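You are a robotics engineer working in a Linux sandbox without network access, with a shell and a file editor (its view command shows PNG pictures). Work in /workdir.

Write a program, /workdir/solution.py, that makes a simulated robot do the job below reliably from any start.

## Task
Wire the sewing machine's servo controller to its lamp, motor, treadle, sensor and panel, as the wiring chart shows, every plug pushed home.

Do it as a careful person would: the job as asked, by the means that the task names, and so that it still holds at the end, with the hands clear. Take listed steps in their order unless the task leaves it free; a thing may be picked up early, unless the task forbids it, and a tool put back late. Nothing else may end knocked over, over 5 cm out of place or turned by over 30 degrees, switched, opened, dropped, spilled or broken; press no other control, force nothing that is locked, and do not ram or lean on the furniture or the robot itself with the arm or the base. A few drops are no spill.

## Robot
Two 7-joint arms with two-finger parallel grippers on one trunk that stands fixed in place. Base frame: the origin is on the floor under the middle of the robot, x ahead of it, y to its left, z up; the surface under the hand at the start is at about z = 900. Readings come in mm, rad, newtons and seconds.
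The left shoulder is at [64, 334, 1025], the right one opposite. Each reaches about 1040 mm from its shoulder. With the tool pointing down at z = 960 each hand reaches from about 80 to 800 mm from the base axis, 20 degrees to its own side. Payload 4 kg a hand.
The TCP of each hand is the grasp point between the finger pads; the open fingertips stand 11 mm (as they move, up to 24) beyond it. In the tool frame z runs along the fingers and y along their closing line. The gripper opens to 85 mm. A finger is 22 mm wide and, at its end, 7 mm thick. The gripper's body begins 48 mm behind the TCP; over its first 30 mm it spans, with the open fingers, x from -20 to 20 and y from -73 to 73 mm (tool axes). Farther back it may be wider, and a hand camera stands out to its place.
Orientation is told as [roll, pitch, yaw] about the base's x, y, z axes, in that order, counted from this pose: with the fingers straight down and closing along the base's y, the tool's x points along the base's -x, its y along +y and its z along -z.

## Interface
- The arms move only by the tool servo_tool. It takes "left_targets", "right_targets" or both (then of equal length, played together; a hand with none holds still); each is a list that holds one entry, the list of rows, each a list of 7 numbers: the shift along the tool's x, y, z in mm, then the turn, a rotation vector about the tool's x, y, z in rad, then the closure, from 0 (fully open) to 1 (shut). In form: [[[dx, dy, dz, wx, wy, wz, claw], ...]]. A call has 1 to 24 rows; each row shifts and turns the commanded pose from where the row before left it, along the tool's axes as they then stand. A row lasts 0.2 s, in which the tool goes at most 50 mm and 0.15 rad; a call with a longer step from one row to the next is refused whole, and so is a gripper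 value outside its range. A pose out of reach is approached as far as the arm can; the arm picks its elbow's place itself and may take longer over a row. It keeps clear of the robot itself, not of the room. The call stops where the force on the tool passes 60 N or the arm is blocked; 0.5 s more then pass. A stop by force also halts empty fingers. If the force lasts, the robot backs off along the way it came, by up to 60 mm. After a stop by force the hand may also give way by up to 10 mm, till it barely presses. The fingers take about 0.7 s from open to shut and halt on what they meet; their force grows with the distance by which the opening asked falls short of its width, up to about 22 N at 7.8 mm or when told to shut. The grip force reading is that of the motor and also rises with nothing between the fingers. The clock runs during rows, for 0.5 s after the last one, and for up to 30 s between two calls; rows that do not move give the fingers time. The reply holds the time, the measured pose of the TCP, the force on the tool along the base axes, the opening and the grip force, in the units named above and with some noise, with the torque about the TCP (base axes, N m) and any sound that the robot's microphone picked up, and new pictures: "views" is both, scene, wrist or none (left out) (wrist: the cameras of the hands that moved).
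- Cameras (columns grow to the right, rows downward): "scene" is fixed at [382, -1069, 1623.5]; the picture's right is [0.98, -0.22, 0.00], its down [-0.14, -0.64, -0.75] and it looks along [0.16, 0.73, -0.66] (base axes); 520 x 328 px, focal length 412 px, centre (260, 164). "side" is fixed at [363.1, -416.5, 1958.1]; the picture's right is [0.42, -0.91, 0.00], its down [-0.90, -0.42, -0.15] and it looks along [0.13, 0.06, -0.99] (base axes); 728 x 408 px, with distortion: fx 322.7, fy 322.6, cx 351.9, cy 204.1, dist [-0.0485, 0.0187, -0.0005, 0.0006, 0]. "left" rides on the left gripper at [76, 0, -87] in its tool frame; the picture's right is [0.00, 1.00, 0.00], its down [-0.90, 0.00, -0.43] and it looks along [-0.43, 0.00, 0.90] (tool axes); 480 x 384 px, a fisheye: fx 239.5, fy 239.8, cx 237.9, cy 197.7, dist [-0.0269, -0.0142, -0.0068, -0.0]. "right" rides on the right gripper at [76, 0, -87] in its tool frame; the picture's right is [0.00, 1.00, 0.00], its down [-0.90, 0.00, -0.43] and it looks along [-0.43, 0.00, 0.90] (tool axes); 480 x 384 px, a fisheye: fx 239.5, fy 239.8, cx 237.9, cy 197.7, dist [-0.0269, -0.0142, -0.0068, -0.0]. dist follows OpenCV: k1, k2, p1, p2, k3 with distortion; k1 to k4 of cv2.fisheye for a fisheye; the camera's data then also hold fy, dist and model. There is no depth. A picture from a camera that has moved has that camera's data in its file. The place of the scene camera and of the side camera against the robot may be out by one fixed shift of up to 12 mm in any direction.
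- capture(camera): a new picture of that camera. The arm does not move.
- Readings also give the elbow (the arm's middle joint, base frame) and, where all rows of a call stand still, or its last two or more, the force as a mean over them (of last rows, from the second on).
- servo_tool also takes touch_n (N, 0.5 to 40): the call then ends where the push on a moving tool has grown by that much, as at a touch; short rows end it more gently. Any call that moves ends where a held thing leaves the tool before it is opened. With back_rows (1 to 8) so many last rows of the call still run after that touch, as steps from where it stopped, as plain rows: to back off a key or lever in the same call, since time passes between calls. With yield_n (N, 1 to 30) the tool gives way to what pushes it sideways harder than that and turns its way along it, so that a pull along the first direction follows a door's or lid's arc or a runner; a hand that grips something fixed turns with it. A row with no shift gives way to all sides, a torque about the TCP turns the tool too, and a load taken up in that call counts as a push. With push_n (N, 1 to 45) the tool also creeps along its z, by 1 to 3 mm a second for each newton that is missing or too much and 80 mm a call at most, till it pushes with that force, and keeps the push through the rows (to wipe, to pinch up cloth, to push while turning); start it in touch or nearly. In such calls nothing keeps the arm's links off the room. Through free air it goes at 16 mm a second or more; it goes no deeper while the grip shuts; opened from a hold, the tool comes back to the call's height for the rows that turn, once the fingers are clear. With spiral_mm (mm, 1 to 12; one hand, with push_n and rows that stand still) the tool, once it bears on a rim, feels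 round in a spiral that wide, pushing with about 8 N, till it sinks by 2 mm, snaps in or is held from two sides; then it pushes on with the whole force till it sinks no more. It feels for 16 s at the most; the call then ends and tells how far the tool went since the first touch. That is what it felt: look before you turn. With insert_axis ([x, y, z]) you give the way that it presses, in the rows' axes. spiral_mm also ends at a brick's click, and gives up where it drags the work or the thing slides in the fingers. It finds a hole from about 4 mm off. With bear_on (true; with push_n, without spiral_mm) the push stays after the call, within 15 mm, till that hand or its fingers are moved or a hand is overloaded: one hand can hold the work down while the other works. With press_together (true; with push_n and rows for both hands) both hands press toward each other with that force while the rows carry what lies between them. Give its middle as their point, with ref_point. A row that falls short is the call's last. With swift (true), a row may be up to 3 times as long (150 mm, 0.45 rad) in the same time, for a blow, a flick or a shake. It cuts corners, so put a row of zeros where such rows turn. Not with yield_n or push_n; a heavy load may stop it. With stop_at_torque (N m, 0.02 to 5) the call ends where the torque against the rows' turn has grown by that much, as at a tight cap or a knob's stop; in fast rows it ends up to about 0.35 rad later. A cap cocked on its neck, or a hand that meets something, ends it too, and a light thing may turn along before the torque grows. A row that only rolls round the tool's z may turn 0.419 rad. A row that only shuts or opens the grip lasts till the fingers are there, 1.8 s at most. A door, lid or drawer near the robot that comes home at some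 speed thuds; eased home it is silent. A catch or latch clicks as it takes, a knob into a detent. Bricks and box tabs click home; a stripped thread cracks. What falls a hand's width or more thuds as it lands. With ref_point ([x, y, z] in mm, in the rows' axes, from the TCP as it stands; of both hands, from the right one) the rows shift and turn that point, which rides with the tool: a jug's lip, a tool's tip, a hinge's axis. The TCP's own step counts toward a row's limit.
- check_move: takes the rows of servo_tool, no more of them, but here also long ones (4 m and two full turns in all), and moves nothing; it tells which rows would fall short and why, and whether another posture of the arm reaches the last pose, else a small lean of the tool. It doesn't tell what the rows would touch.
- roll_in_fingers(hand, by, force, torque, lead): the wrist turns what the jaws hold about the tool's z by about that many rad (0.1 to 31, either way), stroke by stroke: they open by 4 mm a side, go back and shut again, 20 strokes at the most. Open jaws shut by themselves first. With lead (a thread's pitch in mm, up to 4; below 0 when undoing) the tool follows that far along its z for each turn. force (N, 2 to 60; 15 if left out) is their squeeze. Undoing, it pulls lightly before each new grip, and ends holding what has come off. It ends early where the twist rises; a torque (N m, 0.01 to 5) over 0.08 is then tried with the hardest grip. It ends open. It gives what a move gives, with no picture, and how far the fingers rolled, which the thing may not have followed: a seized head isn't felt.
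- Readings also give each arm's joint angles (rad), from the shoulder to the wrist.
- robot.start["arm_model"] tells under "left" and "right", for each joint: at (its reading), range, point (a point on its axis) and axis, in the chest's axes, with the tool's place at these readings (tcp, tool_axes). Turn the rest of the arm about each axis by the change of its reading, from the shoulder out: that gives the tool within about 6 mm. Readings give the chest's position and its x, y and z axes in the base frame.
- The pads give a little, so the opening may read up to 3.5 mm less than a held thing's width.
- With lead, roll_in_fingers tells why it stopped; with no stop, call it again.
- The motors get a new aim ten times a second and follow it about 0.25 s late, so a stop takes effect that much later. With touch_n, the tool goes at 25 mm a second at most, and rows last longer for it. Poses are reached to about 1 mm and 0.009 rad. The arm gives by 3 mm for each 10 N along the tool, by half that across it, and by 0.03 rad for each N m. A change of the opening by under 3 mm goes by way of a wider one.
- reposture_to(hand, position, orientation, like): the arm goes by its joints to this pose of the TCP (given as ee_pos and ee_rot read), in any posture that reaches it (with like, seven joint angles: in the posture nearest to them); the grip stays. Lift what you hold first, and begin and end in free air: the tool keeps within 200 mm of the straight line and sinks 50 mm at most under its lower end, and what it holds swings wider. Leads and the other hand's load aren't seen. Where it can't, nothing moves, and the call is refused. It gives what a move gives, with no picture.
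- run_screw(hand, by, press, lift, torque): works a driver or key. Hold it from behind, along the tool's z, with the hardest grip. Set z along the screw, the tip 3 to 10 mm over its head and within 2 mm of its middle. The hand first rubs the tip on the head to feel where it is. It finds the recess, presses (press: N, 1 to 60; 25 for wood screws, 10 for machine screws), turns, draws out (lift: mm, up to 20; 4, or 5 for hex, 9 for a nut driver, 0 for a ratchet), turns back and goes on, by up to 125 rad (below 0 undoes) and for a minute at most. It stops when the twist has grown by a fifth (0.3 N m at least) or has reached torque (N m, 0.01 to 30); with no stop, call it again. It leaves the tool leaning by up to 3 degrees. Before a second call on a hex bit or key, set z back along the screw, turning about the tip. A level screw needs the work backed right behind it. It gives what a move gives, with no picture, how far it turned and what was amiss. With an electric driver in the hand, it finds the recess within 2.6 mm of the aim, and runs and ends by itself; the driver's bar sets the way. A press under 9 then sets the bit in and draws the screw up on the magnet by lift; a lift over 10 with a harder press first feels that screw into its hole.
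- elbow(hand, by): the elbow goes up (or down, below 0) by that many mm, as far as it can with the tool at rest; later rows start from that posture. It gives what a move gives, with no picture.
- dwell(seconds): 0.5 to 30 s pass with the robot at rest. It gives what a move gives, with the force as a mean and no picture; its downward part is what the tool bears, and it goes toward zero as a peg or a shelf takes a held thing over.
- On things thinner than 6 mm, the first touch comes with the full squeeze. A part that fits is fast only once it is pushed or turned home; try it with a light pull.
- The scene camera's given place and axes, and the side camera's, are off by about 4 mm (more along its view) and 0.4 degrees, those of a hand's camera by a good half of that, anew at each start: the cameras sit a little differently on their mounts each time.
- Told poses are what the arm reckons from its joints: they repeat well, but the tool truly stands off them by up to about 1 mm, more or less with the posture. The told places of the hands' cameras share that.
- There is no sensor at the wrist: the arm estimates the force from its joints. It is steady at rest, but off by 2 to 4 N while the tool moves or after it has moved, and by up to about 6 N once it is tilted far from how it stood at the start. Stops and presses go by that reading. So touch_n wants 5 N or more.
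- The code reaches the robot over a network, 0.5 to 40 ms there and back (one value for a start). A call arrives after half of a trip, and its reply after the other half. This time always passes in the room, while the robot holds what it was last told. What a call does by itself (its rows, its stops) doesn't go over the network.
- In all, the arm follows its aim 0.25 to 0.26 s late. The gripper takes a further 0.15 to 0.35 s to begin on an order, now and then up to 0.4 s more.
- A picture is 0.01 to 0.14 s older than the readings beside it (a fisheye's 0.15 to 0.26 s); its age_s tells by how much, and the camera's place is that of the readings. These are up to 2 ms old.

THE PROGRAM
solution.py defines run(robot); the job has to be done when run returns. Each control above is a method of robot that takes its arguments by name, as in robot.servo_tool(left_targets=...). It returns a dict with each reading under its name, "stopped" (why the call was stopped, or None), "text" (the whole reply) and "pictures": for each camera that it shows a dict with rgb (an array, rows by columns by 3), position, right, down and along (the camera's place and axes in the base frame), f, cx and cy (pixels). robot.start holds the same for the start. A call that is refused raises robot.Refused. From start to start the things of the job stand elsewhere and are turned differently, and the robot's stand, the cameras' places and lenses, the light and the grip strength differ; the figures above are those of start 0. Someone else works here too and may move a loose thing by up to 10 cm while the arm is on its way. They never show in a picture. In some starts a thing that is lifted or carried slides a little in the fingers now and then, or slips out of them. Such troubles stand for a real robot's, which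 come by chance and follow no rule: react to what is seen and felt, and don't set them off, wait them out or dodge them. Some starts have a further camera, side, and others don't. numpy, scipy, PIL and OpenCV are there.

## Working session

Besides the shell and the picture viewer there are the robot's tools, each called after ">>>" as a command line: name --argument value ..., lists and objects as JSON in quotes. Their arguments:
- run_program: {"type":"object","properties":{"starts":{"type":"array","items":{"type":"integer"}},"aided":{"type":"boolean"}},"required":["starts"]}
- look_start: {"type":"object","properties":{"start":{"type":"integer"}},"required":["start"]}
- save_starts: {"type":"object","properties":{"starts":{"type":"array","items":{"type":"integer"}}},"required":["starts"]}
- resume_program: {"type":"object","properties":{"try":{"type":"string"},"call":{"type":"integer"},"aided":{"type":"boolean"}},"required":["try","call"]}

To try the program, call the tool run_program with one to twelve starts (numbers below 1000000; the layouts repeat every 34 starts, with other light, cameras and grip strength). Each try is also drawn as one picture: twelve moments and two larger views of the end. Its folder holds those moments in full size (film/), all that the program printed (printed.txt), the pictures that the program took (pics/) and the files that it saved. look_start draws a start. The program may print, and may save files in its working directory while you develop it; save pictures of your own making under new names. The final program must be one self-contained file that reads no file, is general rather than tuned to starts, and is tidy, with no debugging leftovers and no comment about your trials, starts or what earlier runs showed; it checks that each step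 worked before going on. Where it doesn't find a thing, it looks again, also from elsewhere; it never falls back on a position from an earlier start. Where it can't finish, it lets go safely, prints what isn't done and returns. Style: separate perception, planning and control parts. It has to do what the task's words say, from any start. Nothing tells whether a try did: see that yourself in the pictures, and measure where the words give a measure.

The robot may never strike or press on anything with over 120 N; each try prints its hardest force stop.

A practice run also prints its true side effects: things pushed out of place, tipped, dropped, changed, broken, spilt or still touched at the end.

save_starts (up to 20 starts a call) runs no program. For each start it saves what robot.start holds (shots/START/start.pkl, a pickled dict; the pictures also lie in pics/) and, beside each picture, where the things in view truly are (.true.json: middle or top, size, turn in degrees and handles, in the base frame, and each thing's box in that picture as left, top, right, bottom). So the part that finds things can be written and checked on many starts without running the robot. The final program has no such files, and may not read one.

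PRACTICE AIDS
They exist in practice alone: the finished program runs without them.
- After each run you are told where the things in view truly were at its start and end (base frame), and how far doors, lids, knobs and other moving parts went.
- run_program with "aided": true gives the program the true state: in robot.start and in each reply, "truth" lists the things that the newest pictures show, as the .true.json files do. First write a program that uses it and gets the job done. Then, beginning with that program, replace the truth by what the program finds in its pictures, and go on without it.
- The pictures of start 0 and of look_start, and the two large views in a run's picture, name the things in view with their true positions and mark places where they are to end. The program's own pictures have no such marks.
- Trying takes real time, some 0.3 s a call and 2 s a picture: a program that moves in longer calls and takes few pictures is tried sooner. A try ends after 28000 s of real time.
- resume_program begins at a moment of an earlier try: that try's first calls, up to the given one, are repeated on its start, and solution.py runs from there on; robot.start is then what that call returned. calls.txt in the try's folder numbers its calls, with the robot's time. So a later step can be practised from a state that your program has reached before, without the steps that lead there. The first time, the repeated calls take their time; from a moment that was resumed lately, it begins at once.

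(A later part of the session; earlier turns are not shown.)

View /workdir/v/a.png

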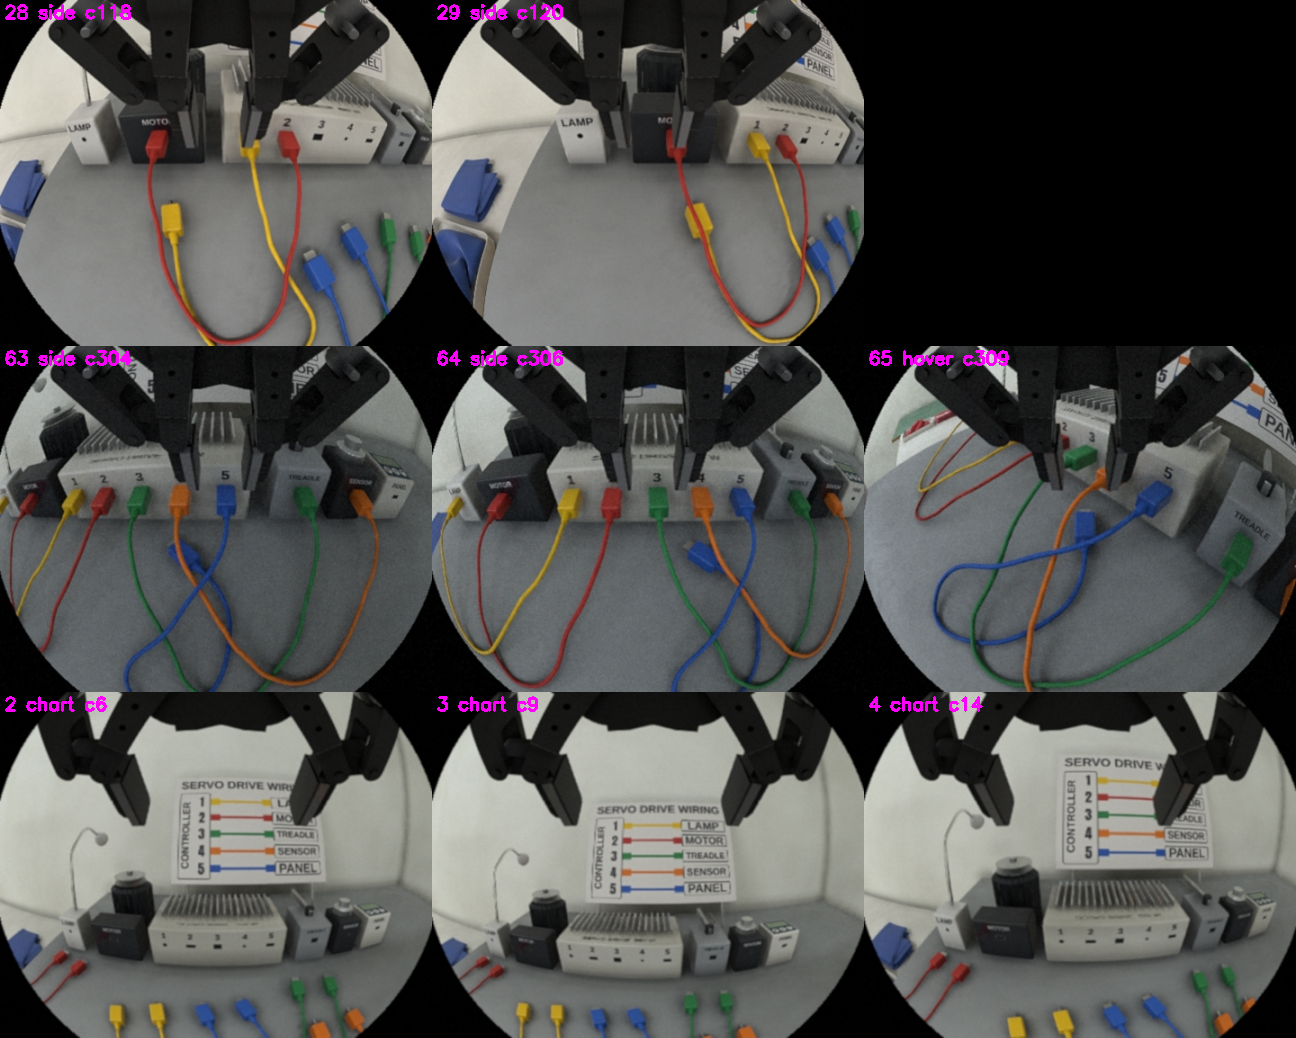

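```bash
cd /workdir && ls && wc -l src/* && cat src/a_head.py src/b_perception.py
```

```text
build.py
dev
mont.py
pics
runs
shots
solution.py
src
start0
truth.py
v
   93 src/a_head.py
  437 src/b_perception.py
  180 src/c_planning.py
  450 src/d_control.py
 1160 total
"""Wires the servo controller to its lamp, motor, treadle, sensor and panel.

The right hand does the work, guided by its own camera. Lengths are in mm,
angles in rad and forces in N; positions are in the robot's base frame.
"""
import functools
import itertools
import math
from dataclasses import dataclass
import pickle, time  #DBG

import cv2
import numpy as np
from scipy import ndimage
from scipy.optimize import least_squares
from scipy.spatial.transform import Rotation

UP = np.array([0.0, 0.0, 1.0])
TABLE_Z = 900.0


@dataclass(frozen=True)
class Connector:
    """The metal tip of a plug, which is also the shape of its socket."""
    width: float
    height: float
    length: float
    is_round: bool = False


@dataclass(frozen=True)
class Socket:
    name: str
    left: float             # along the row of fronts, from port 3
    connector: Connector
    on_black: bool = False


BARREL = Connector(5.5, 5.5, 10.0, True)
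JACK = Connector(3.5, 3.5, 14.0, True)
WIDE = Connector(14.0, 4.5, 9.0)
FLAT = Connector(12.0, 4.5, 9.0)
SQUARE = Connector(11.7, 8.0, 13.0)

# The chart's lines join these, from the top down.
PORTS = [Socket("port 1", 90, BARREL), Socket("port 2", 45, WIDE), Socket("port 3", 0, SQUARE),
         Socket("port 4", -45, JACK), Socket("port 5", -90, FLAT)]
DEVICES = [Socket("lamp", 300, BARREL), Socket("motor", 190, WIDE, True),
           Socket("treadle", -175, SQUARE), Socket("sensor", -255, JACK, True),
           Socket("panel", -340, FLAT)]
SOCKETS = PORTS + DEVICES
SOCKET_HEIGHT = 47.3

# Hue and the hue's tolerance, in degrees.
COLOURS = {"red": (2.5, 10.5), "orange": (23.7, 10.5), "yellow": (46.7, 11.5),
           "green": (134.0, 30.0), "blue": (-137.0, 25.0)}

# A plug's own axes: toward its tip, to its left, up. The origin is the middle of its body.
BODY = np.array([15.0, 9.5, 8.0])
BODY_OUTLINE = np.array([15.15, 9.25, 7.9])     # the half sizes as the body's colour shows them
BODY_ROUNDING = 1.6
SLEEVE_ENDS = np.array([-15.0, -29.0])
SLEEVE_RADII = np.array([4.8, 2.9])
CABLE_LENGTH = 400.0


def unit(v):
    return v / (np.linalg.norm(v, axis=-1, keepdims=True) + 1e-12)


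def turn(vector):
    return Rotation.from_rotvec(vector).as_matrix()


def turn_between(a, b):
    """The rotation vector, in base axes, that takes the axes a to the axes b."""
    return Rotation.from_matrix(b @ a.T).as_rotvec()


def heading_axes(heading):
    return turn(UP * heading)


def box_grid(*ranges):
    """All the points whose three coordinates come from these ranges."""
    return np.stack(np.meshgrid(*ranges, indexing="ij"), -1).reshape(-1, 3).astype(float)


def plane_grid(origin, across, down, columns, rows):
    return (np.asarray(origin, float) + np.asarray(columns)[None, :, None] * np.asarray(across)
            + np.asarray(rows)[:, None, None] * np.asarray(down))


# ======================================================================================
# Perception
# ======================================================================================

class Camera:
    """The hand's fisheye at one place. mount is its shift and turn against the told place."""

    def __init__(self, picture, mount):
        u, _, vt = np.linalg.svd(np.array([picture["right"], picture["down"], picture["along"]]))
        told = u @ vt
        self.origin = np.asarray(picture["position"], float) + mount[:3] @ told
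        self.axes = turn(mount[3:]).T @ told
        self.focal = np.array([picture["f"], picture.get("fy", picture["f"])])
        self.centre = np.array([picture["cx"], picture["cy"]])
        self.dist = np.asarray(picture["dist"], float)

    def project(self, points):
        q = (points - self.origin) @ self.axes.T
        radius = np.hypot(q[..., 0], q[..., 1]) + 1e-9
        angle = np.arctan2(radius, q[..., 2])
        bent = angle * np.polyval([*self.dist[3::-1], 1.0], angle ** 2)
        bent = np.where(angle < 1.3, bent, 10.0)
        return q[..., :2] * (bent / radius)[..., None] * self.focal + self.centre

    def shows(self, pixels, margin=0.0):
        """Which pixels lie in the part of the picture that the fingers never cover."""
        off = (pixels - self.centre) / self.focal
        return ((np.linalg.norm(off, axis=-1) < 0.98 - margin) & (off[..., 1] < 0.08 - margin)
                & (pixels[..., 1] > 1 + margin * self.focal[1]))


def pixels_at(image, uv, outside=0.0, how=cv2.INTER_LINEAR):
    """Samples an image at an array of pixel positions of any shape."""
    flat = np.asarray(uv, np.float32).reshape(-1, 2)
    padded = np.resize(flat, (len(flat) // 512 + 1, 512, 2))
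    values = cv2.remap(image, padded, None, how, borderValue=outside)
    return values.ravel()[:len(flat)].reshape(uv.shape[:-1])


class View(Camera):
    """A picture, split into grey and the strength of each lead colour."""

    def __init__(self, picture, mount):
        super().__init__(picture, mount)
        self.picture = picture
        rgb = np.asarray(picture["rgb"], np.float32)
        high, low = rgb.max(-1), rgb.min(-1)
        neutral = rgb[(high > 55) & (high < 215) & (high - low < 0.3 * high)]
        if len(neutral) > 100:
            rgb = rgb / np.median(neutral / neutral.mean(-1, keepdims=True), axis=0)
        self.grey = rgb.mean(-1)
        a = rgb[..., 0] - 0.5 * (rgb[..., 1] + rgb[..., 2])
        b = 0.866 * (rgb[..., 1] - rgb[..., 2])
        chroma, hue = np.hypot(a, b), np.degrees(np.arctan2(b, a))
        vivid = np.clip((chroma / (rgb.max(-1) + 15.0) - 0.17) / 0.16, 0, 1)
        self.strength, self.mask = {}, {}
        for colour, (middle, tolerance) in COLOURS.items():
            off = np.abs((hue - middle + 180.0) % 360.0 - 180.0)
            near = np.clip((1.25 - off / tolerance) * 2.0, 0, 1)
            along = chroma * np.cos(np.radians(off))
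            self.strength[colour] = (along * np.maximum(near, 1 - vivid)).astype(np.float32)
            self.mask[colour] = (vivid * near).astype(np.float32)
        self.coloured = vivid.astype(np.float32)

    def sample(self, image, points, outside=0.0, how=cv2.INTER_LINEAR):
        return pixels_at(image, self.project(points), outside, how)


# ---------------------------------------------------------------- sockets and calibration

@dataclass
class Row:
    """The plane of the fronts. Its origin is port 3; its axes point inward, left and up."""
    origin: np.ndarray
    yaw: float = 0.0

    @property
    def axes(self):
        return heading_axes(self.yaw)

    @property
    def table_z(self):
        return self.origin[2] - SOCKET_HEIGHT

    def point(self, before, left, above=0.0):
        return self.origin + self.axes @ np.array([-before, left, above], float)

    def mouth(self, socket):
        return self.point(0.0, socket.left)

    def seated(self, socket, colour=""):
        """A plug that is home in the socket."""
        return Plug(colour, self.point(BODY[0], socket.left), self.axes)

    def place_of(self, points):
        """(before, left, above) of points; the inverse of point()."""
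        return (points - self.origin) @ self.axes * np.array([-1.0, 1.0, 1.0])


def hole_distance(connector, u, v):
    if connector.is_round:
        return np.hypot(u, v) - connector.width / 2
    return np.maximum(np.abs(u) - connector.width / 2, np.abs(v) - connector.height / 2)


def best_match(image, template):
    """The best normalised correlation and its (column, row), finer than a pixel."""
    grain = np.random.default_rng(0).normal(0, 0.003 * image.mean() + 1e-4, image.shape)
    score = cv2.matchTemplate((image + grain).astype(np.float32), template.astype(np.float32),
                              cv2.TM_CCOEFF_NORMED)
    i, j = np.unravel_index(score.argmax(), score.shape)
    if not (0 < i < score.shape[0] - 1 and 0 < j < score.shape[1] - 1):
        return 0.0, np.array([j, i], float)
    peak = [0.5 * (a - c) / min(a - 2 * b + c, -1e-9)
            for a, b, c in (score[i, j - 1:j + 2], score[i - 1:i + 2, j])]
    return float(score[i, j]), np.array([j, i]) + peak


def find_row(view):
    """Sweeps an upright plane through the picture for the five numbered ports."""
    step = 1.5
    u = np.arange(-108, 108.1, step)[None, :]
    v = np.arange(28, -14.1, -step)[:, None]
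    template = np.ones((v.size, u.size))
    for port in PORTS:
        template -= np.clip(0.8 - hole_distance(port.connector, u + port.left, v) / step, 0, 1)
        digit = np.maximum(np.abs(u + port.left) - 3, np.abs(v - 19) - 5)
        template -= 0.5 * np.clip(0.5 - digit / step, 0, 1)
    template = cv2.GaussianBlur(template, (0, 0), 1.0)
    ys = view.origin[1] + np.arange(400, -400, -step)
    zs = TABLE_Z + SOCKET_HEIGHT + np.arange(43, -30, -step)
    best, origin = 0.0, None
    for x in view.origin[0] + np.arange(100, 520, 4.0):
        image = view.sample(view.grey, plane_grid([x, 0, 0], [0, 1, 0], UP, ys, zs))
        image = cv2.GaussianBlur(image, (0, 0), 0.7)
        image = (image + 8) / (cv2.GaussianBlur(image, (0, 0), 6) + 8)
        score, (j, i) = best_match(image, template)
        if score > best:
            best, origin = score, np.array([x, ys[0] - j * step - 108, zs[0] - i * step - 28])
    return Row(origin) if best > 0.75 else None


def find_socket(view, row, socket, reach, half_size=(12.0, 8.5)):
    """Where the socket's mouth shows in the row's plane, or None."""
    step = 0.25
    mouth = row.mouth(socket)
    blur = 0.75 * np.linalg.norm(mouth - view.origin) / view.focal[0]
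    u, v = (np.arange(-h, h + 0.01, step) for h in half_size)
    distance = hole_distance(socket.connector, u[None, :], v[:, None])
    hole = np.clip(0.5 - (distance - 0.4) / step, 0, 1)
    rim = np.clip(0.5 - (distance - 1.2) / step, 0, 1) - hole
    template = rim - 0.15 * hole if socket.on_black else -hole - 0.25 * rim
    template = cv2.GaussianBlur(template, (0, 0), blur / step)
    columns, rows = (np.arange(-h - reach, h + reach + 0.01, step) for h in half_size)
    points = plane_grid(mouth, -row.axes[:, 1], -UP, columns, rows)
    score, at = best_match(view.sample(view.grey, points, how=cv2.INTER_CUBIC), template)
    find_socket.score = score  #DBG
    if score < (0.6 if socket.on_black else 0.88):
        return None
    shift = at * step - reach
    return mouth - shift[0] * row.axes[:, 1] - shift[1] * UP


def calibrate(pictures, row):
    """Fits the row's place and the camera's mount to the sockets in the pictures.

    Returns both, and the sockets that were seen.
    """
    def misses(x):
        trial = Row(x[6:9], x[9])
        out = [x[:6] / [1.5, 1.5, 4.0, 0.004, 0.004, 0.004],
               [(trial.table_z - TABLE_Z) / 0.7, trial.yaw / 0.05]]
        for picture, sockets, pixels in sightings:
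            mouths = np.array([trial.mouth(s) for s in sockets])
            out.append((Camera(picture, x[:6]).project(mouths) - pixels).ravel() / 0.4)
        return np.concatenate(out)

    mount = np.zeros(6)
    for reach in (9.0, 4.0, 3.0):
        sightings = []
        for picture in pictures:
            view = View(picture, mount)
            found = {}
            for socket in SOCKETS:
                sight = row.mouth(socket) - view.origin
                if np.linalg.norm(sight) < 330 and unit(sight) @ row.axes[:, 0] > 0.55:
                    mouth = find_socket(view, row, socket, reach)
                    if mouth is not None:
                        found[socket] = view.project(mouth)
            if found:
                sightings.append((picture, list(found), np.array(list(found.values()))))
        fit = least_squares(misses, np.r_[mount, row.origin, row.yaw], loss="soft_l1",
                            x_scale=[1, 1, 1, 0.005, 0.005, 0.005, 1, 1, 1, 0.005])
        mount, row = fit.x[:6], Row(fit.x[6:9], fit.x[9])
    say("calib", mount[:3], np.degrees(mount[3:]), row, "rms", 0.4 * np.sqrt(np.mean(fit.fun[8:] ** 2)), [len(s[1]) for s in sightings])  #DBG
    return row, mount, {socket for _, sockets, _ in sightings for socket in sockets}


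def read_chart(view, row):
    """The colours of the chart's five lines from the top down, or None."""
    points = plane_grid(row.point(-230, 0), -row.axes[:, 1], UP,
                        np.arange(-220, 280, 2.0), np.arange(380, 10, -2.0))
    lines = {}
    for colour in COLOURS:
        mask = (view.sample(view.mask[colour], points) > 0.4).astype(np.uint8)
        mask = cv2.dilate(mask, np.ones((1, 9), np.uint8))
        _, _, boxes, middles = cv2.connectedComponentsWithStats(mask)
        bars = [(box[2], *middle) for box, middle in zip(boxes[1:], middles[1:])
                if box[2] > 40 and box[2] > 3 * box[3]]
        if not bars:
            return None
        lines[colour] = max(bars)[1:]
    order = sorted(lines, key=lambda colour: lines[colour][1])
    sideways, gaps = np.diff([lines[colour] for colour in order], axis=0).T
    return order if gaps.min() > 0.6 * gaps.max() and np.abs(sideways).max() < 25 else None


# ---------------------------------------------------------------- plugs

@dataclass
class Plug:
    colour: str
    centre: np.ndarray
    axes: np.ndarray
    support: float = 0.0    # the share of its outline that the picture confirms

    @property
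    def heading(self):
        return math.atan2(self.axes[1, 0], self.axes[0, 0])

    @property
    def on_edge(self):
        return abs(self.axes[2, 1]) > abs(self.axes[2, 2])

    @property
    def half_width(self):
        return BODY[2] if self.on_edge else BODY[1]

    def point(self, along):
        return self.centre + along * self.axes[:, 0]

    def moved(self, change):
        """Shifted by change[:3] and turned by change[3:], both along its own axes."""
        return Plug(self.colour, self.centre + self.axes @ change[:3], self.axes @ turn(change[3:]))


def lying_plug(colour, xy, heading, table_z, on_edge=False):
    axes = heading_axes(heading) @ turn([math.pi / 2 * on_edge, 0, 0])
    return Plug(colour, np.array([xy[0], xy[1], table_z + BODY[1 if on_edge else 2]]), axes)


CORNERS = np.array(list(itertools.product((-1, 1), repeat=3))) * (BODY_OUTLINE - BODY_ROUNDING)


def outline(view, plug):
    """Points of the plug's outline in its own axes, their outward normals, and which are sleeve."""
    eye = (view.origin - plug.centre) @ plug.axes
    forward = unit(-eye)
    side = unit(np.cross(forward, np.eye(3)[np.abs(forward).argmin()]))

    def flat(points):
        rays = points - eye
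        seen = np.stack([rays @ side, rays @ np.cross(forward, side)], -1)
        return (seen / (rays @ forward)[:, None] * np.linalg.norm(eye)).astype(np.float32)

    hull = CORNERS[cv2.convexHull(flat(CORNERS), returnPoints=False)[:, 0]]
    points, normals = [], []
    for a, b in zip(hull, np.roll(hull, -1, axis=0)):
        normal = unit(np.cross(a - eye, b - eye))
        normal *= np.sign(normal @ a)
        count = max(1, round(np.linalg.norm(np.diff(flat(np.array([a, b])), axis=0)) / 1.2))
        shares = (np.arange(count)[:, None] + 0.5) / count
        points.append(a + shares * (b - a) + BODY_ROUNDING * normal)
        normals.append(np.tile(normal, (count, 1)))
    points, normals = np.concatenate(points), np.concatenate(normals)

    tail = np.linspace(SLEEVE_ENDS[0], SLEEVE_ENDS[1] - 10, 25)[:, None] * [1.0, 0, 0]
    radii = np.interp(-tail[:, 0], -SLEEVE_ENDS, SLEEVE_RADII)
    gaps = np.linalg.norm(flat(points)[:, None] - flat(tail)[None], axis=-1) - radii
    free = gaps.min(axis=1) > 1.5
    points, normals = points[free], normals[free]

    normal = unit(np.cross(eye, [1.0, 0, 0]))
    sleeve_normals = np.repeat([normal, -normal], 13, axis=0)
    sleeve = np.tile(tail[:13], (2, 1)) + np.tile(radii[:13], 2)[:, None] * sleeve_normals
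    shown = np.array([cv2.pointPolygonTest(flat(hull), (float(u), float(v)), True)
                      for u, v in flat(sleeve)]) < -BODY_ROUNDING - 1.5
    return (np.concatenate([points, sleeve[shown]]), np.concatenate([normals, sleeve_normals[shown]]),
            np.arange(len(points) + shown.sum()) >= len(points))


def outline_contrast(view, plug):
    """How much more of the plug's colour lies just inside its outline than just outside."""
    points, normals, is_sleeve = outline(view, plug)
    inside, outside = (view.sample(view.mask[plug.colour],
                                   plug.centre + (points + d * normals) @ plug.axes.T)
                       for d in (-2.0, 3.0))
    return np.average(inside - outside, weights=1.0 + 1.5 * is_sleeve)


def edge_offsets(view, colour, pixels, normals, reach):
    """How far out along each normal the colour ends, in pixels; nan where it doesn't."""
    steps = np.arange(-reach - 2.0, reach + 2.01, 0.5)
    lines = pixels[:, None] + steps[None, :, None] * normals[:, None]
    profile = pixels_at(view.strength[colour], lines)
    fall = ndimage.gaussian_filter1d(-profile, 1.2, axis=1, order=1, mode="nearest")
    k = (fall * (1 - 0.4 * np.abs(steps) / reach))[:, 4:-4].argmax(axis=1) + 4
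    i = np.arange(len(pixels))
    a, b, c = fall[i, k - 1], fall[i, k], fall[i, k + 1]
    offsets = steps[k] + np.clip(0.25 * (a - c) / np.minimum(a - 2 * b + c, -1e-6), -0.5, 0.5)
    inside = pixels_at(view.mask[colour], lines[i, k - 4])
    is_edge = (inside > 0.6) & (profile[i, k + 4] < 0.55 * profile[i, k - 4])
    return np.where(is_edge, offsets, np.nan)


def fit_plug(views, guess, spread, reaches=(5.0, 3.0, 2.0, 2.0)):
    """Moves the plug's model onto its outline in the views.

    spread is how far the guess may be off, along and about the plug's own axes.
    """
    spread = np.asarray(spread, float)
    change = np.zeros(6)
    plug = guess
    for reach in reaches:
        rows, offsets = [], []
        for view in views:
            points, normals, _ = outline(view, plug)

            def seen(pose, local):
                return view.project(pose.centre + local @ pose.axes.T)

            pixels = seen(plug, points)
            outward = unit(seen(plug, points + 0.5 * normals) - pixels)
            offsets.append(edge_offsets(view, plug.colour, pixels, outward, reach))
            rows.append(np.stack([((seen(guess.moved(change + d), points) - pixels) * outward).sum(-1)
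                                  for d in np.eye(6) * 1e-3], -1) * 1e3)
        rows, offsets = np.concatenate(rows), np.concatenate(offsets)
        found = np.isfinite(offsets)
        if found.sum() < 8:
            return Plug(guess.colour, guess.centre, guess.axes)
        rows, left, step = rows[found], offsets[found], np.zeros(6)
        for _ in range(4):
            weights = 1 / (1 + ((left - rows @ step) / (0.25 * reach)) ** 2) ** 2 / 0.7 ** 2
            step = np.linalg.solve(rows.T * weights @ rows + np.diag(spread ** -2.0),
                                   rows.T * weights @ left - change / spread ** 2)
        change += step
        plug = guess.moved(change)
    plug.support = float(np.sum(np.abs(left - rows @ step) < 0.8) / len(offsets))
    plug.res = left - rows @ step  #DBG
    return plug


def fit_lying_plug(views, guess, shift=5.0):
    spread = ([shift, 0.3, shift, 0.01, 0.3, 0.01] if guess.on_edge
              else [shift, shift, 0.3, 0.01, 0.01, 0.3])
    return fit_plug(views, guess, spread)


def disc_mean(image, radius):
    disc = cv2.getStructuringElement(cv2.MORPH_ELLIPSE, (2 * radius + 1,) * 2).astype(np.float32)
    return cv2.filter2D(image, -1, disc / disc.sum(), borderType=cv2.BORDER_CONSTANT)


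def find_lying_plugs(view, row, colours):
    """The plugs of these colours that lie on the table in this view."""
    step = 2.0
    points = plane_grid(row.point(0, 0, BODY[2] - SOCKET_HEIGHT), row.axes[:, 1], -row.axes[:, 0],
                        np.arange(-600, 450, step), np.arange(-10, 400, step))
    pixels = view.project(points)
    distance = np.linalg.norm(points - view.origin, axis=-1)
    in_range = (distance < 450) & (row.place_of(points)[..., 0] > 8) & view.shows(pixels, 18 / distance)
    plugs = []
    for colour in colours:
        mask = pixels_at(view.mask[colour], pixels)
        fill = cv2.GaussianBlur(disc_mean(mask, 5), (0, 0), 1.5)
        peaks = ((fill == ndimage.maximum_filter(fill, 11)) & (fill > 0.45) & in_range
                 & (disc_mean(mask, 18) < 0.55))
        for centre in points[peaks]:
            trials = [lying_plug(colour, centre, heading, row.table_z)
                      for heading in np.radians(np.arange(0, 360, 20))]
            trials.sort(key=lambda plug: -outline_contrast(view, plug))
            fits = [fit_lying_plug([view], trial) for trial in trials[:4]]
            plug = max(fits, key=lambda fit: fit.support + outline_contrast(view, fit))
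            if plug.support > 0.45:
                plugs.append(plug)
    return plugs




def fit_held_plug(view, guess):
    """The plug between the fingers, which may have slid or swung from where it was."""
    snug = [1.5, 1.0, 1.2, 0.02, 0.05, 0.03]
    plug = fit_plug([view], guess, snug)
    if plug.support > 0.8 and np.linalg.norm(plug.point(25) - guess.point(25)) < 1.5:
        return plug
    fits = [fit_plug([view], guess.moved(np.array([along, 0, up, 0, pitch, 0])), [6, 1, 6, 0.02, 0.3, 0.03])
            for along, up, pitch in itertools.product((0, -7, 7), (0, -6), (0, -0.35, 0.35))]
    best = max(fits, key=lambda fit: fit.support)
    return best if best.support > plug.support + 0.03 else plug


def other_colour_share(view, plug):
    """How much of the plug's top is covered by other leads."""
    top = plug.centre + box_grid(np.arange(-7, 14), np.arange(-7, 8), [BODY[2]]) @ plug.axes.T
    others = sum(view.mask[colour] for colour in COLOURS if colour != plug.colour)
    return float(np.mean((view.sample(others, top) > 0.6) & (view.sample(view.mask[plug.colour], top) < 0.4)))


def silhouette(view, plug):
    """A mask of the plug's body and sleeve, a little larger than they are."""
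    mask = np.zeros(view.grey.shape, np.uint8)
    body = box_grid(*[(-half, half) for half in BODY + 1.2])
    sleeve = np.concatenate([box_grid([end], (-r, r), (-r, r)) for end, r in zip(SLEEVE_ENDS, SLEEVE_RADII + 1)])
    for part in (body, sleeve):
        pixels = view.project(plug.centre + part @ plug.axes.T).round().astype(np.int32)
        cv2.fillConvexPoly(mask, cv2.convexHull(pixels), 1)
    return mask


def find_cables(views, plug, table_z):
    """Points round a lying plug where the views agree on a lead, leaving out the plug and its tail."""
    local = box_grid(np.arange(-110, 70, 2), np.arange(-60, 61, 2), np.arange(2, 58, 2))
    points = np.array([*plug.centre[:2], table_z]) + local @ heading_axes(plug.heading).T
    along, side, height = local.T
    is_tail = (along < -15) & (np.abs(side) < np.maximum(-0.5 * along - 6, 7)) & (height < 20)
    sightings = {colour: np.zeros(len(points), int) for colour in COLOURS}
    possible = np.ones(len(points), bool)
    for view in views:
        pixels = view.project(points)
        telling = view.shows(pixels)
        on_plug = pixels_at(silhouette(view, plug), pixels) > 0
        possible &= ~telling | on_plug | (pixels_at(view.coloured, pixels) > 0.5)
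        for colour in COLOURS:
            seen = telling & (pixels_at(view.mask[colour], pixels) > 0.5)
            sightings[colour] += seen & ~(on_plug | is_tail) if colour == plug.colour else seen
    return points[possible & (np.max(list(sightings.values()), axis=0) >= 2)]
```

```bash
cd /workdir && cat src/c_planning.py
```

```text
# ======================================================================================
# Planning
# ======================================================================================

GRIP_DEPTH = 21.0               # from the TCP to the grip point, near the ends of the shut fingers
LEAN = math.radians(20)         # fingers toward the fronts, so that the wrist stays clear of them
POINTING_DOWN = np.diag([-1.0, 1.0, -1.0])
NARROW_OPENING = 27.0
FINGER_HALF_WIDTH, FINGER_THICKNESS = 11.0, 7.0
# The room that the hand takes, as least and greatest x, y, z from the grip point.
HAND_BOXES = np.array([[[-12, -25, -38], [12, 25, 4]], [[-20, -46, -65], [20, 46, -38]],
                       [[-22, -68, -110], [22, 68, -65]], [[-62, -45, -170], [45, 45, -103]],
                       [[50, -28, -140], [100, 28, -85]]])

# Heights of the grip point over the table.
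GRIP_HEIGHT = 8.7
HIGH_GRIP_HEIGHT = 11.5         # the fingertips pass over a cable that lies flat
SWEEP_HEIGHT = 24.0             # they pass over a plug
CARRY_HEIGHT = 68.0             # a held plug passes over the seated ones
TRAVEL_HEIGHT = 112.0

TRAVEL_BEFORE = 70.0            # from the fronts, when moving along them
STANDOFF = 15.0                 # from a plug's tip to its socket, where the two are lined up


def hand_axes(heading, lean=LEAN):
    return heading_axes(heading) @ turn([0.0, -lean, 0.0]) @ POINTING_DOWN


def pose_for(held, centre, axes):
    """The grip point and the hand's axes that give the held plug this centre and these axes."""
    hand = axes @ held.axes.T
    return centre - hand @ held.centre, hand


def wiring_from(colours):
    """The colour that each socket takes, from the colours of the chart's lines."""
    return {socket: colour for colour, *ends in zip(colours, PORTS, DEVICES) for socket in ends}


# ---------------------------------------------------------------- the order of the jobs

def cable_course(a, b):
    """Roughly how a cable runs between two plugs, seen from above."""
    t = np.linspace(0, 1, 40)[:, None]
    weights = np.hstack([(1 - t) ** 3, 3 * (1 - t) ** 2 * t, 3 * (1 - t) * t ** 2, t ** 3])
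    tail = SLEEVE_ENDS[1]
    for reach in np.arange(20, CABLE_LENGTH, 10):
        course = weights @ [a.point(tail), a.point(tail - reach), b.point(tail - reach), b.point(tail)]
        if np.linalg.norm(np.diff(course, axis=0), axis=1).sum() > CABLE_LENGTH:
            break
    return course[:, :2]


def nearness(course, plug):
    """1 for a cable that runs over the plug, falling to 0 for one that is well clear of it."""
    distance = min(np.linalg.norm(course - plug.point(along)[:2], axis=1).min() for along in (-8, 15))
    return 1 / (1 + (distance / 28) ** 4)


def pair_up(plugs, sockets, row):
    """The plugs of one lead with its sockets, so that its two ends do not cross."""
    plugs = sorted(plugs, key=lambda plug: row.place_of(plug.centre)[1])
    pairings = [list(zip(plugs, chosen)) for chosen in itertools.combinations(
        sorted(sockets, key=lambda socket: socket.left), len(plugs))]
    return min(pairings, key=lambda pairs: sum(np.linalg.norm(p.centre - row.mouth(s)) for p, s in pairs))


def next_job(plugs, wiring, done, row, reluctance):
    """The first (plug, socket) of the order in which cables cover the fewest waiting plugs."""
    jobs = [job for colour in COLOURS for job in pair_up(
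        [plug for plug in plugs if plug.colour == colour],
        [socket for socket in wiring if wiring[socket] == colour and socket not in done], row)]
    leads = {colour: frozenset(k for k, (plug, _) in enumerate(jobs) if plug.colour == colour)
             for colour in COLOURS}

    @functools.cache
    def cover(colour, waiting):
        seated = [s for s in done if wiring[s] == colour] + [jobs[k][1] for k in leads[colour] - waiting]
        ends = [row.seated(socket) for socket in seated] + [jobs[k][0] for k in waiting]
        if not seated or len(ends) < 2:
            return np.zeros(len(jobs))
        course = cable_course(*ends)
        return np.array([nearness(course[:20] if plug.colour == colour else course, plug) for plug, _ in jobs])

    def costs(waiting):
        covered = sum(cover(colour, waiting & leads[colour]) for colour in COLOURS)
        for k in waiting:
            plug, socket = jobs[k]
            drags_twin = len(waiting & leads[plug.colour]) == 2
            drag = drags_twin * np.linalg.norm(plug.centre - row.mouth(socket)) / 500
            yield covered[k] + drag + least_cost(waiting - {k}), k

    @functools.cache
    def least_cost(waiting):
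        return min(costs(waiting))[0] if waiting else 0.0

    ranked = [(cost + reluctance(*jobs[k]), k) for cost, k in costs(frozenset(range(len(jobs))))]
    return jobs[min(ranked)[1]] if ranked else None


# ---------------------------------------------------------------- grasps

def fixed_things(row, done):
    """Points on the devices and on the seated plugs."""
    lefts = np.arange(-380, 335, 8)
    parts = [box_grid([3], lefts, np.arange(-47, 46, 7)), box_grid(np.arange(-60, 0, 10), lefts, [50]),
             box_grid([-20], lefts, np.arange(50, 250, 10))]
    parts += [box_grid([10, 20, 30], socket.left + np.array([-10, 0, 10]), [-8, 8]) for socket in done]
    parts += [box_grid([37, 44], [socket.left], [-3, 3]) for socket in done]
    return row.origin + (np.concatenate(parts) * [-1, 1, 1]) @ row.axes.T


def hand_fits(point, axes, things):
    local = ((things - point) @ axes)[:, None]
    return not ((local > HAND_BOXES[:, 0]) & (local < HAND_BOXES[:, 1])).all(-1).any()


def finger_gap(cables, point, axes, opening):
    """How near the cables come to the fingers, or between them, as these come down lengthwise."""
    x, y, _ = np.abs((cables - point) @ axes).T
    gaps = np.maximum(x - FINGER_HALF_WIDTH, y - opening / 2 - FINGER_THICKNESS)
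    return np.sort(np.append(gaps, [20.0] * 3))[2]


@dataclass
class Grasp:
    """The fingers come down at the first point of the path and shut at its last."""
    axes: np.ndarray
    path: list
    sweeps: bool = False    # they come down shut, push a cable off sideways and open over the plug
    retreat: float = 0.0    # how far the plug is then drawn back from under a cable
    merit: float = 0.0


def plan_grasps(plug, cables, things, table_z):
    """The ways of taking a lying plug by its body without a cable between the fingers, best first."""
    forward, left, _ = heading_axes(plug.heading).T
    axes = hand_axes(plug.heading)
    foot = np.array([*plug.point(-1.5)[:2], table_z])
    lift = max(0.0, plug.centre[2] - table_z - BODY[2])
    raised = cables[cables[:, 2] > table_z + 11]
    high = foot + (HIGH_GRIP_HEIGHT + lift) * UP
    is_bare = finger_gap(cables, high, axes, NARROW_OPENING) > 1.0
    grip = foot + (GRIP_HEIGHT + lift) * UP if is_bare else high
    over = foot + (SWEEP_HEIGHT + lift) * UP

    grasps = [Grasp(axes, [grip], merit=1.0)]
    grasps += [Grasp(axes, [high + d * forward, high, grip], merit=-0.04 * max(-d, 2.5 * d))
               for d in range(-72, 43, 6) if d]
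    grasps += [Grasp(axes, [over + d * left, over, grip], True, merit=-1.5 - 0.04 * abs(d))
               for d in range(-40, 41, 4)]
    along, side = np.array([forward, left]) @ (raised - plug.centre).T
    usable = []
    for grasp in grasps:
        entry = grasp.path[0]
        gap = finger_gap(raised, entry, axes, 0.0 if grasp.sweeps else NARROW_OPENING)
        if gap > 0.5 and all(hand_fits(point, axes, things) for point in grasp.path):
            ahead = along[(np.abs(side) < 12) & (along > (entry - plug.centre) @ forward) & (along < 33)]
            grasp.retreat = 36.0 - ahead.min() if len(ahead) > 2 else 0.0
            grasp.merit += min(gap, 6.0)
            usable.append(grasp)
    return sorted(usable, key=lambda grasp: -grasp.merit)


def free_spot(near, plugs, wiring, done, row):
    """A place on the table near this point where a plug can be taken up again with ease."""
    before, left, _ = row.place_of(near)
    courses = [plug.point(np.arange(-60, 30, 10)[:, None])[:, :2] for plug in plugs]
    courses += [row.seated(socket).point(np.arange(-110, 0, 10)[:, None])[:, :2] for socket in done]
    for colour in COLOURS:
        ends = [row.seated(socket) for socket in done if wiring[socket] == colour]
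        if len(ends) == 2:
            courses.append(cable_course(*ends))
    spots = [lying_plug("", row.point(b, l), row.yaw, row.table_z)
             for b in np.arange(85, 200, 15) for l in np.clip(left + np.arange(-75, 76, 15), -380, 290)]
    return min(spots, key=lambda spot: sum(nearness(course, spot) for course in courses)
               + np.linalg.norm((spot.centre - near)[:2]) / 300)
```

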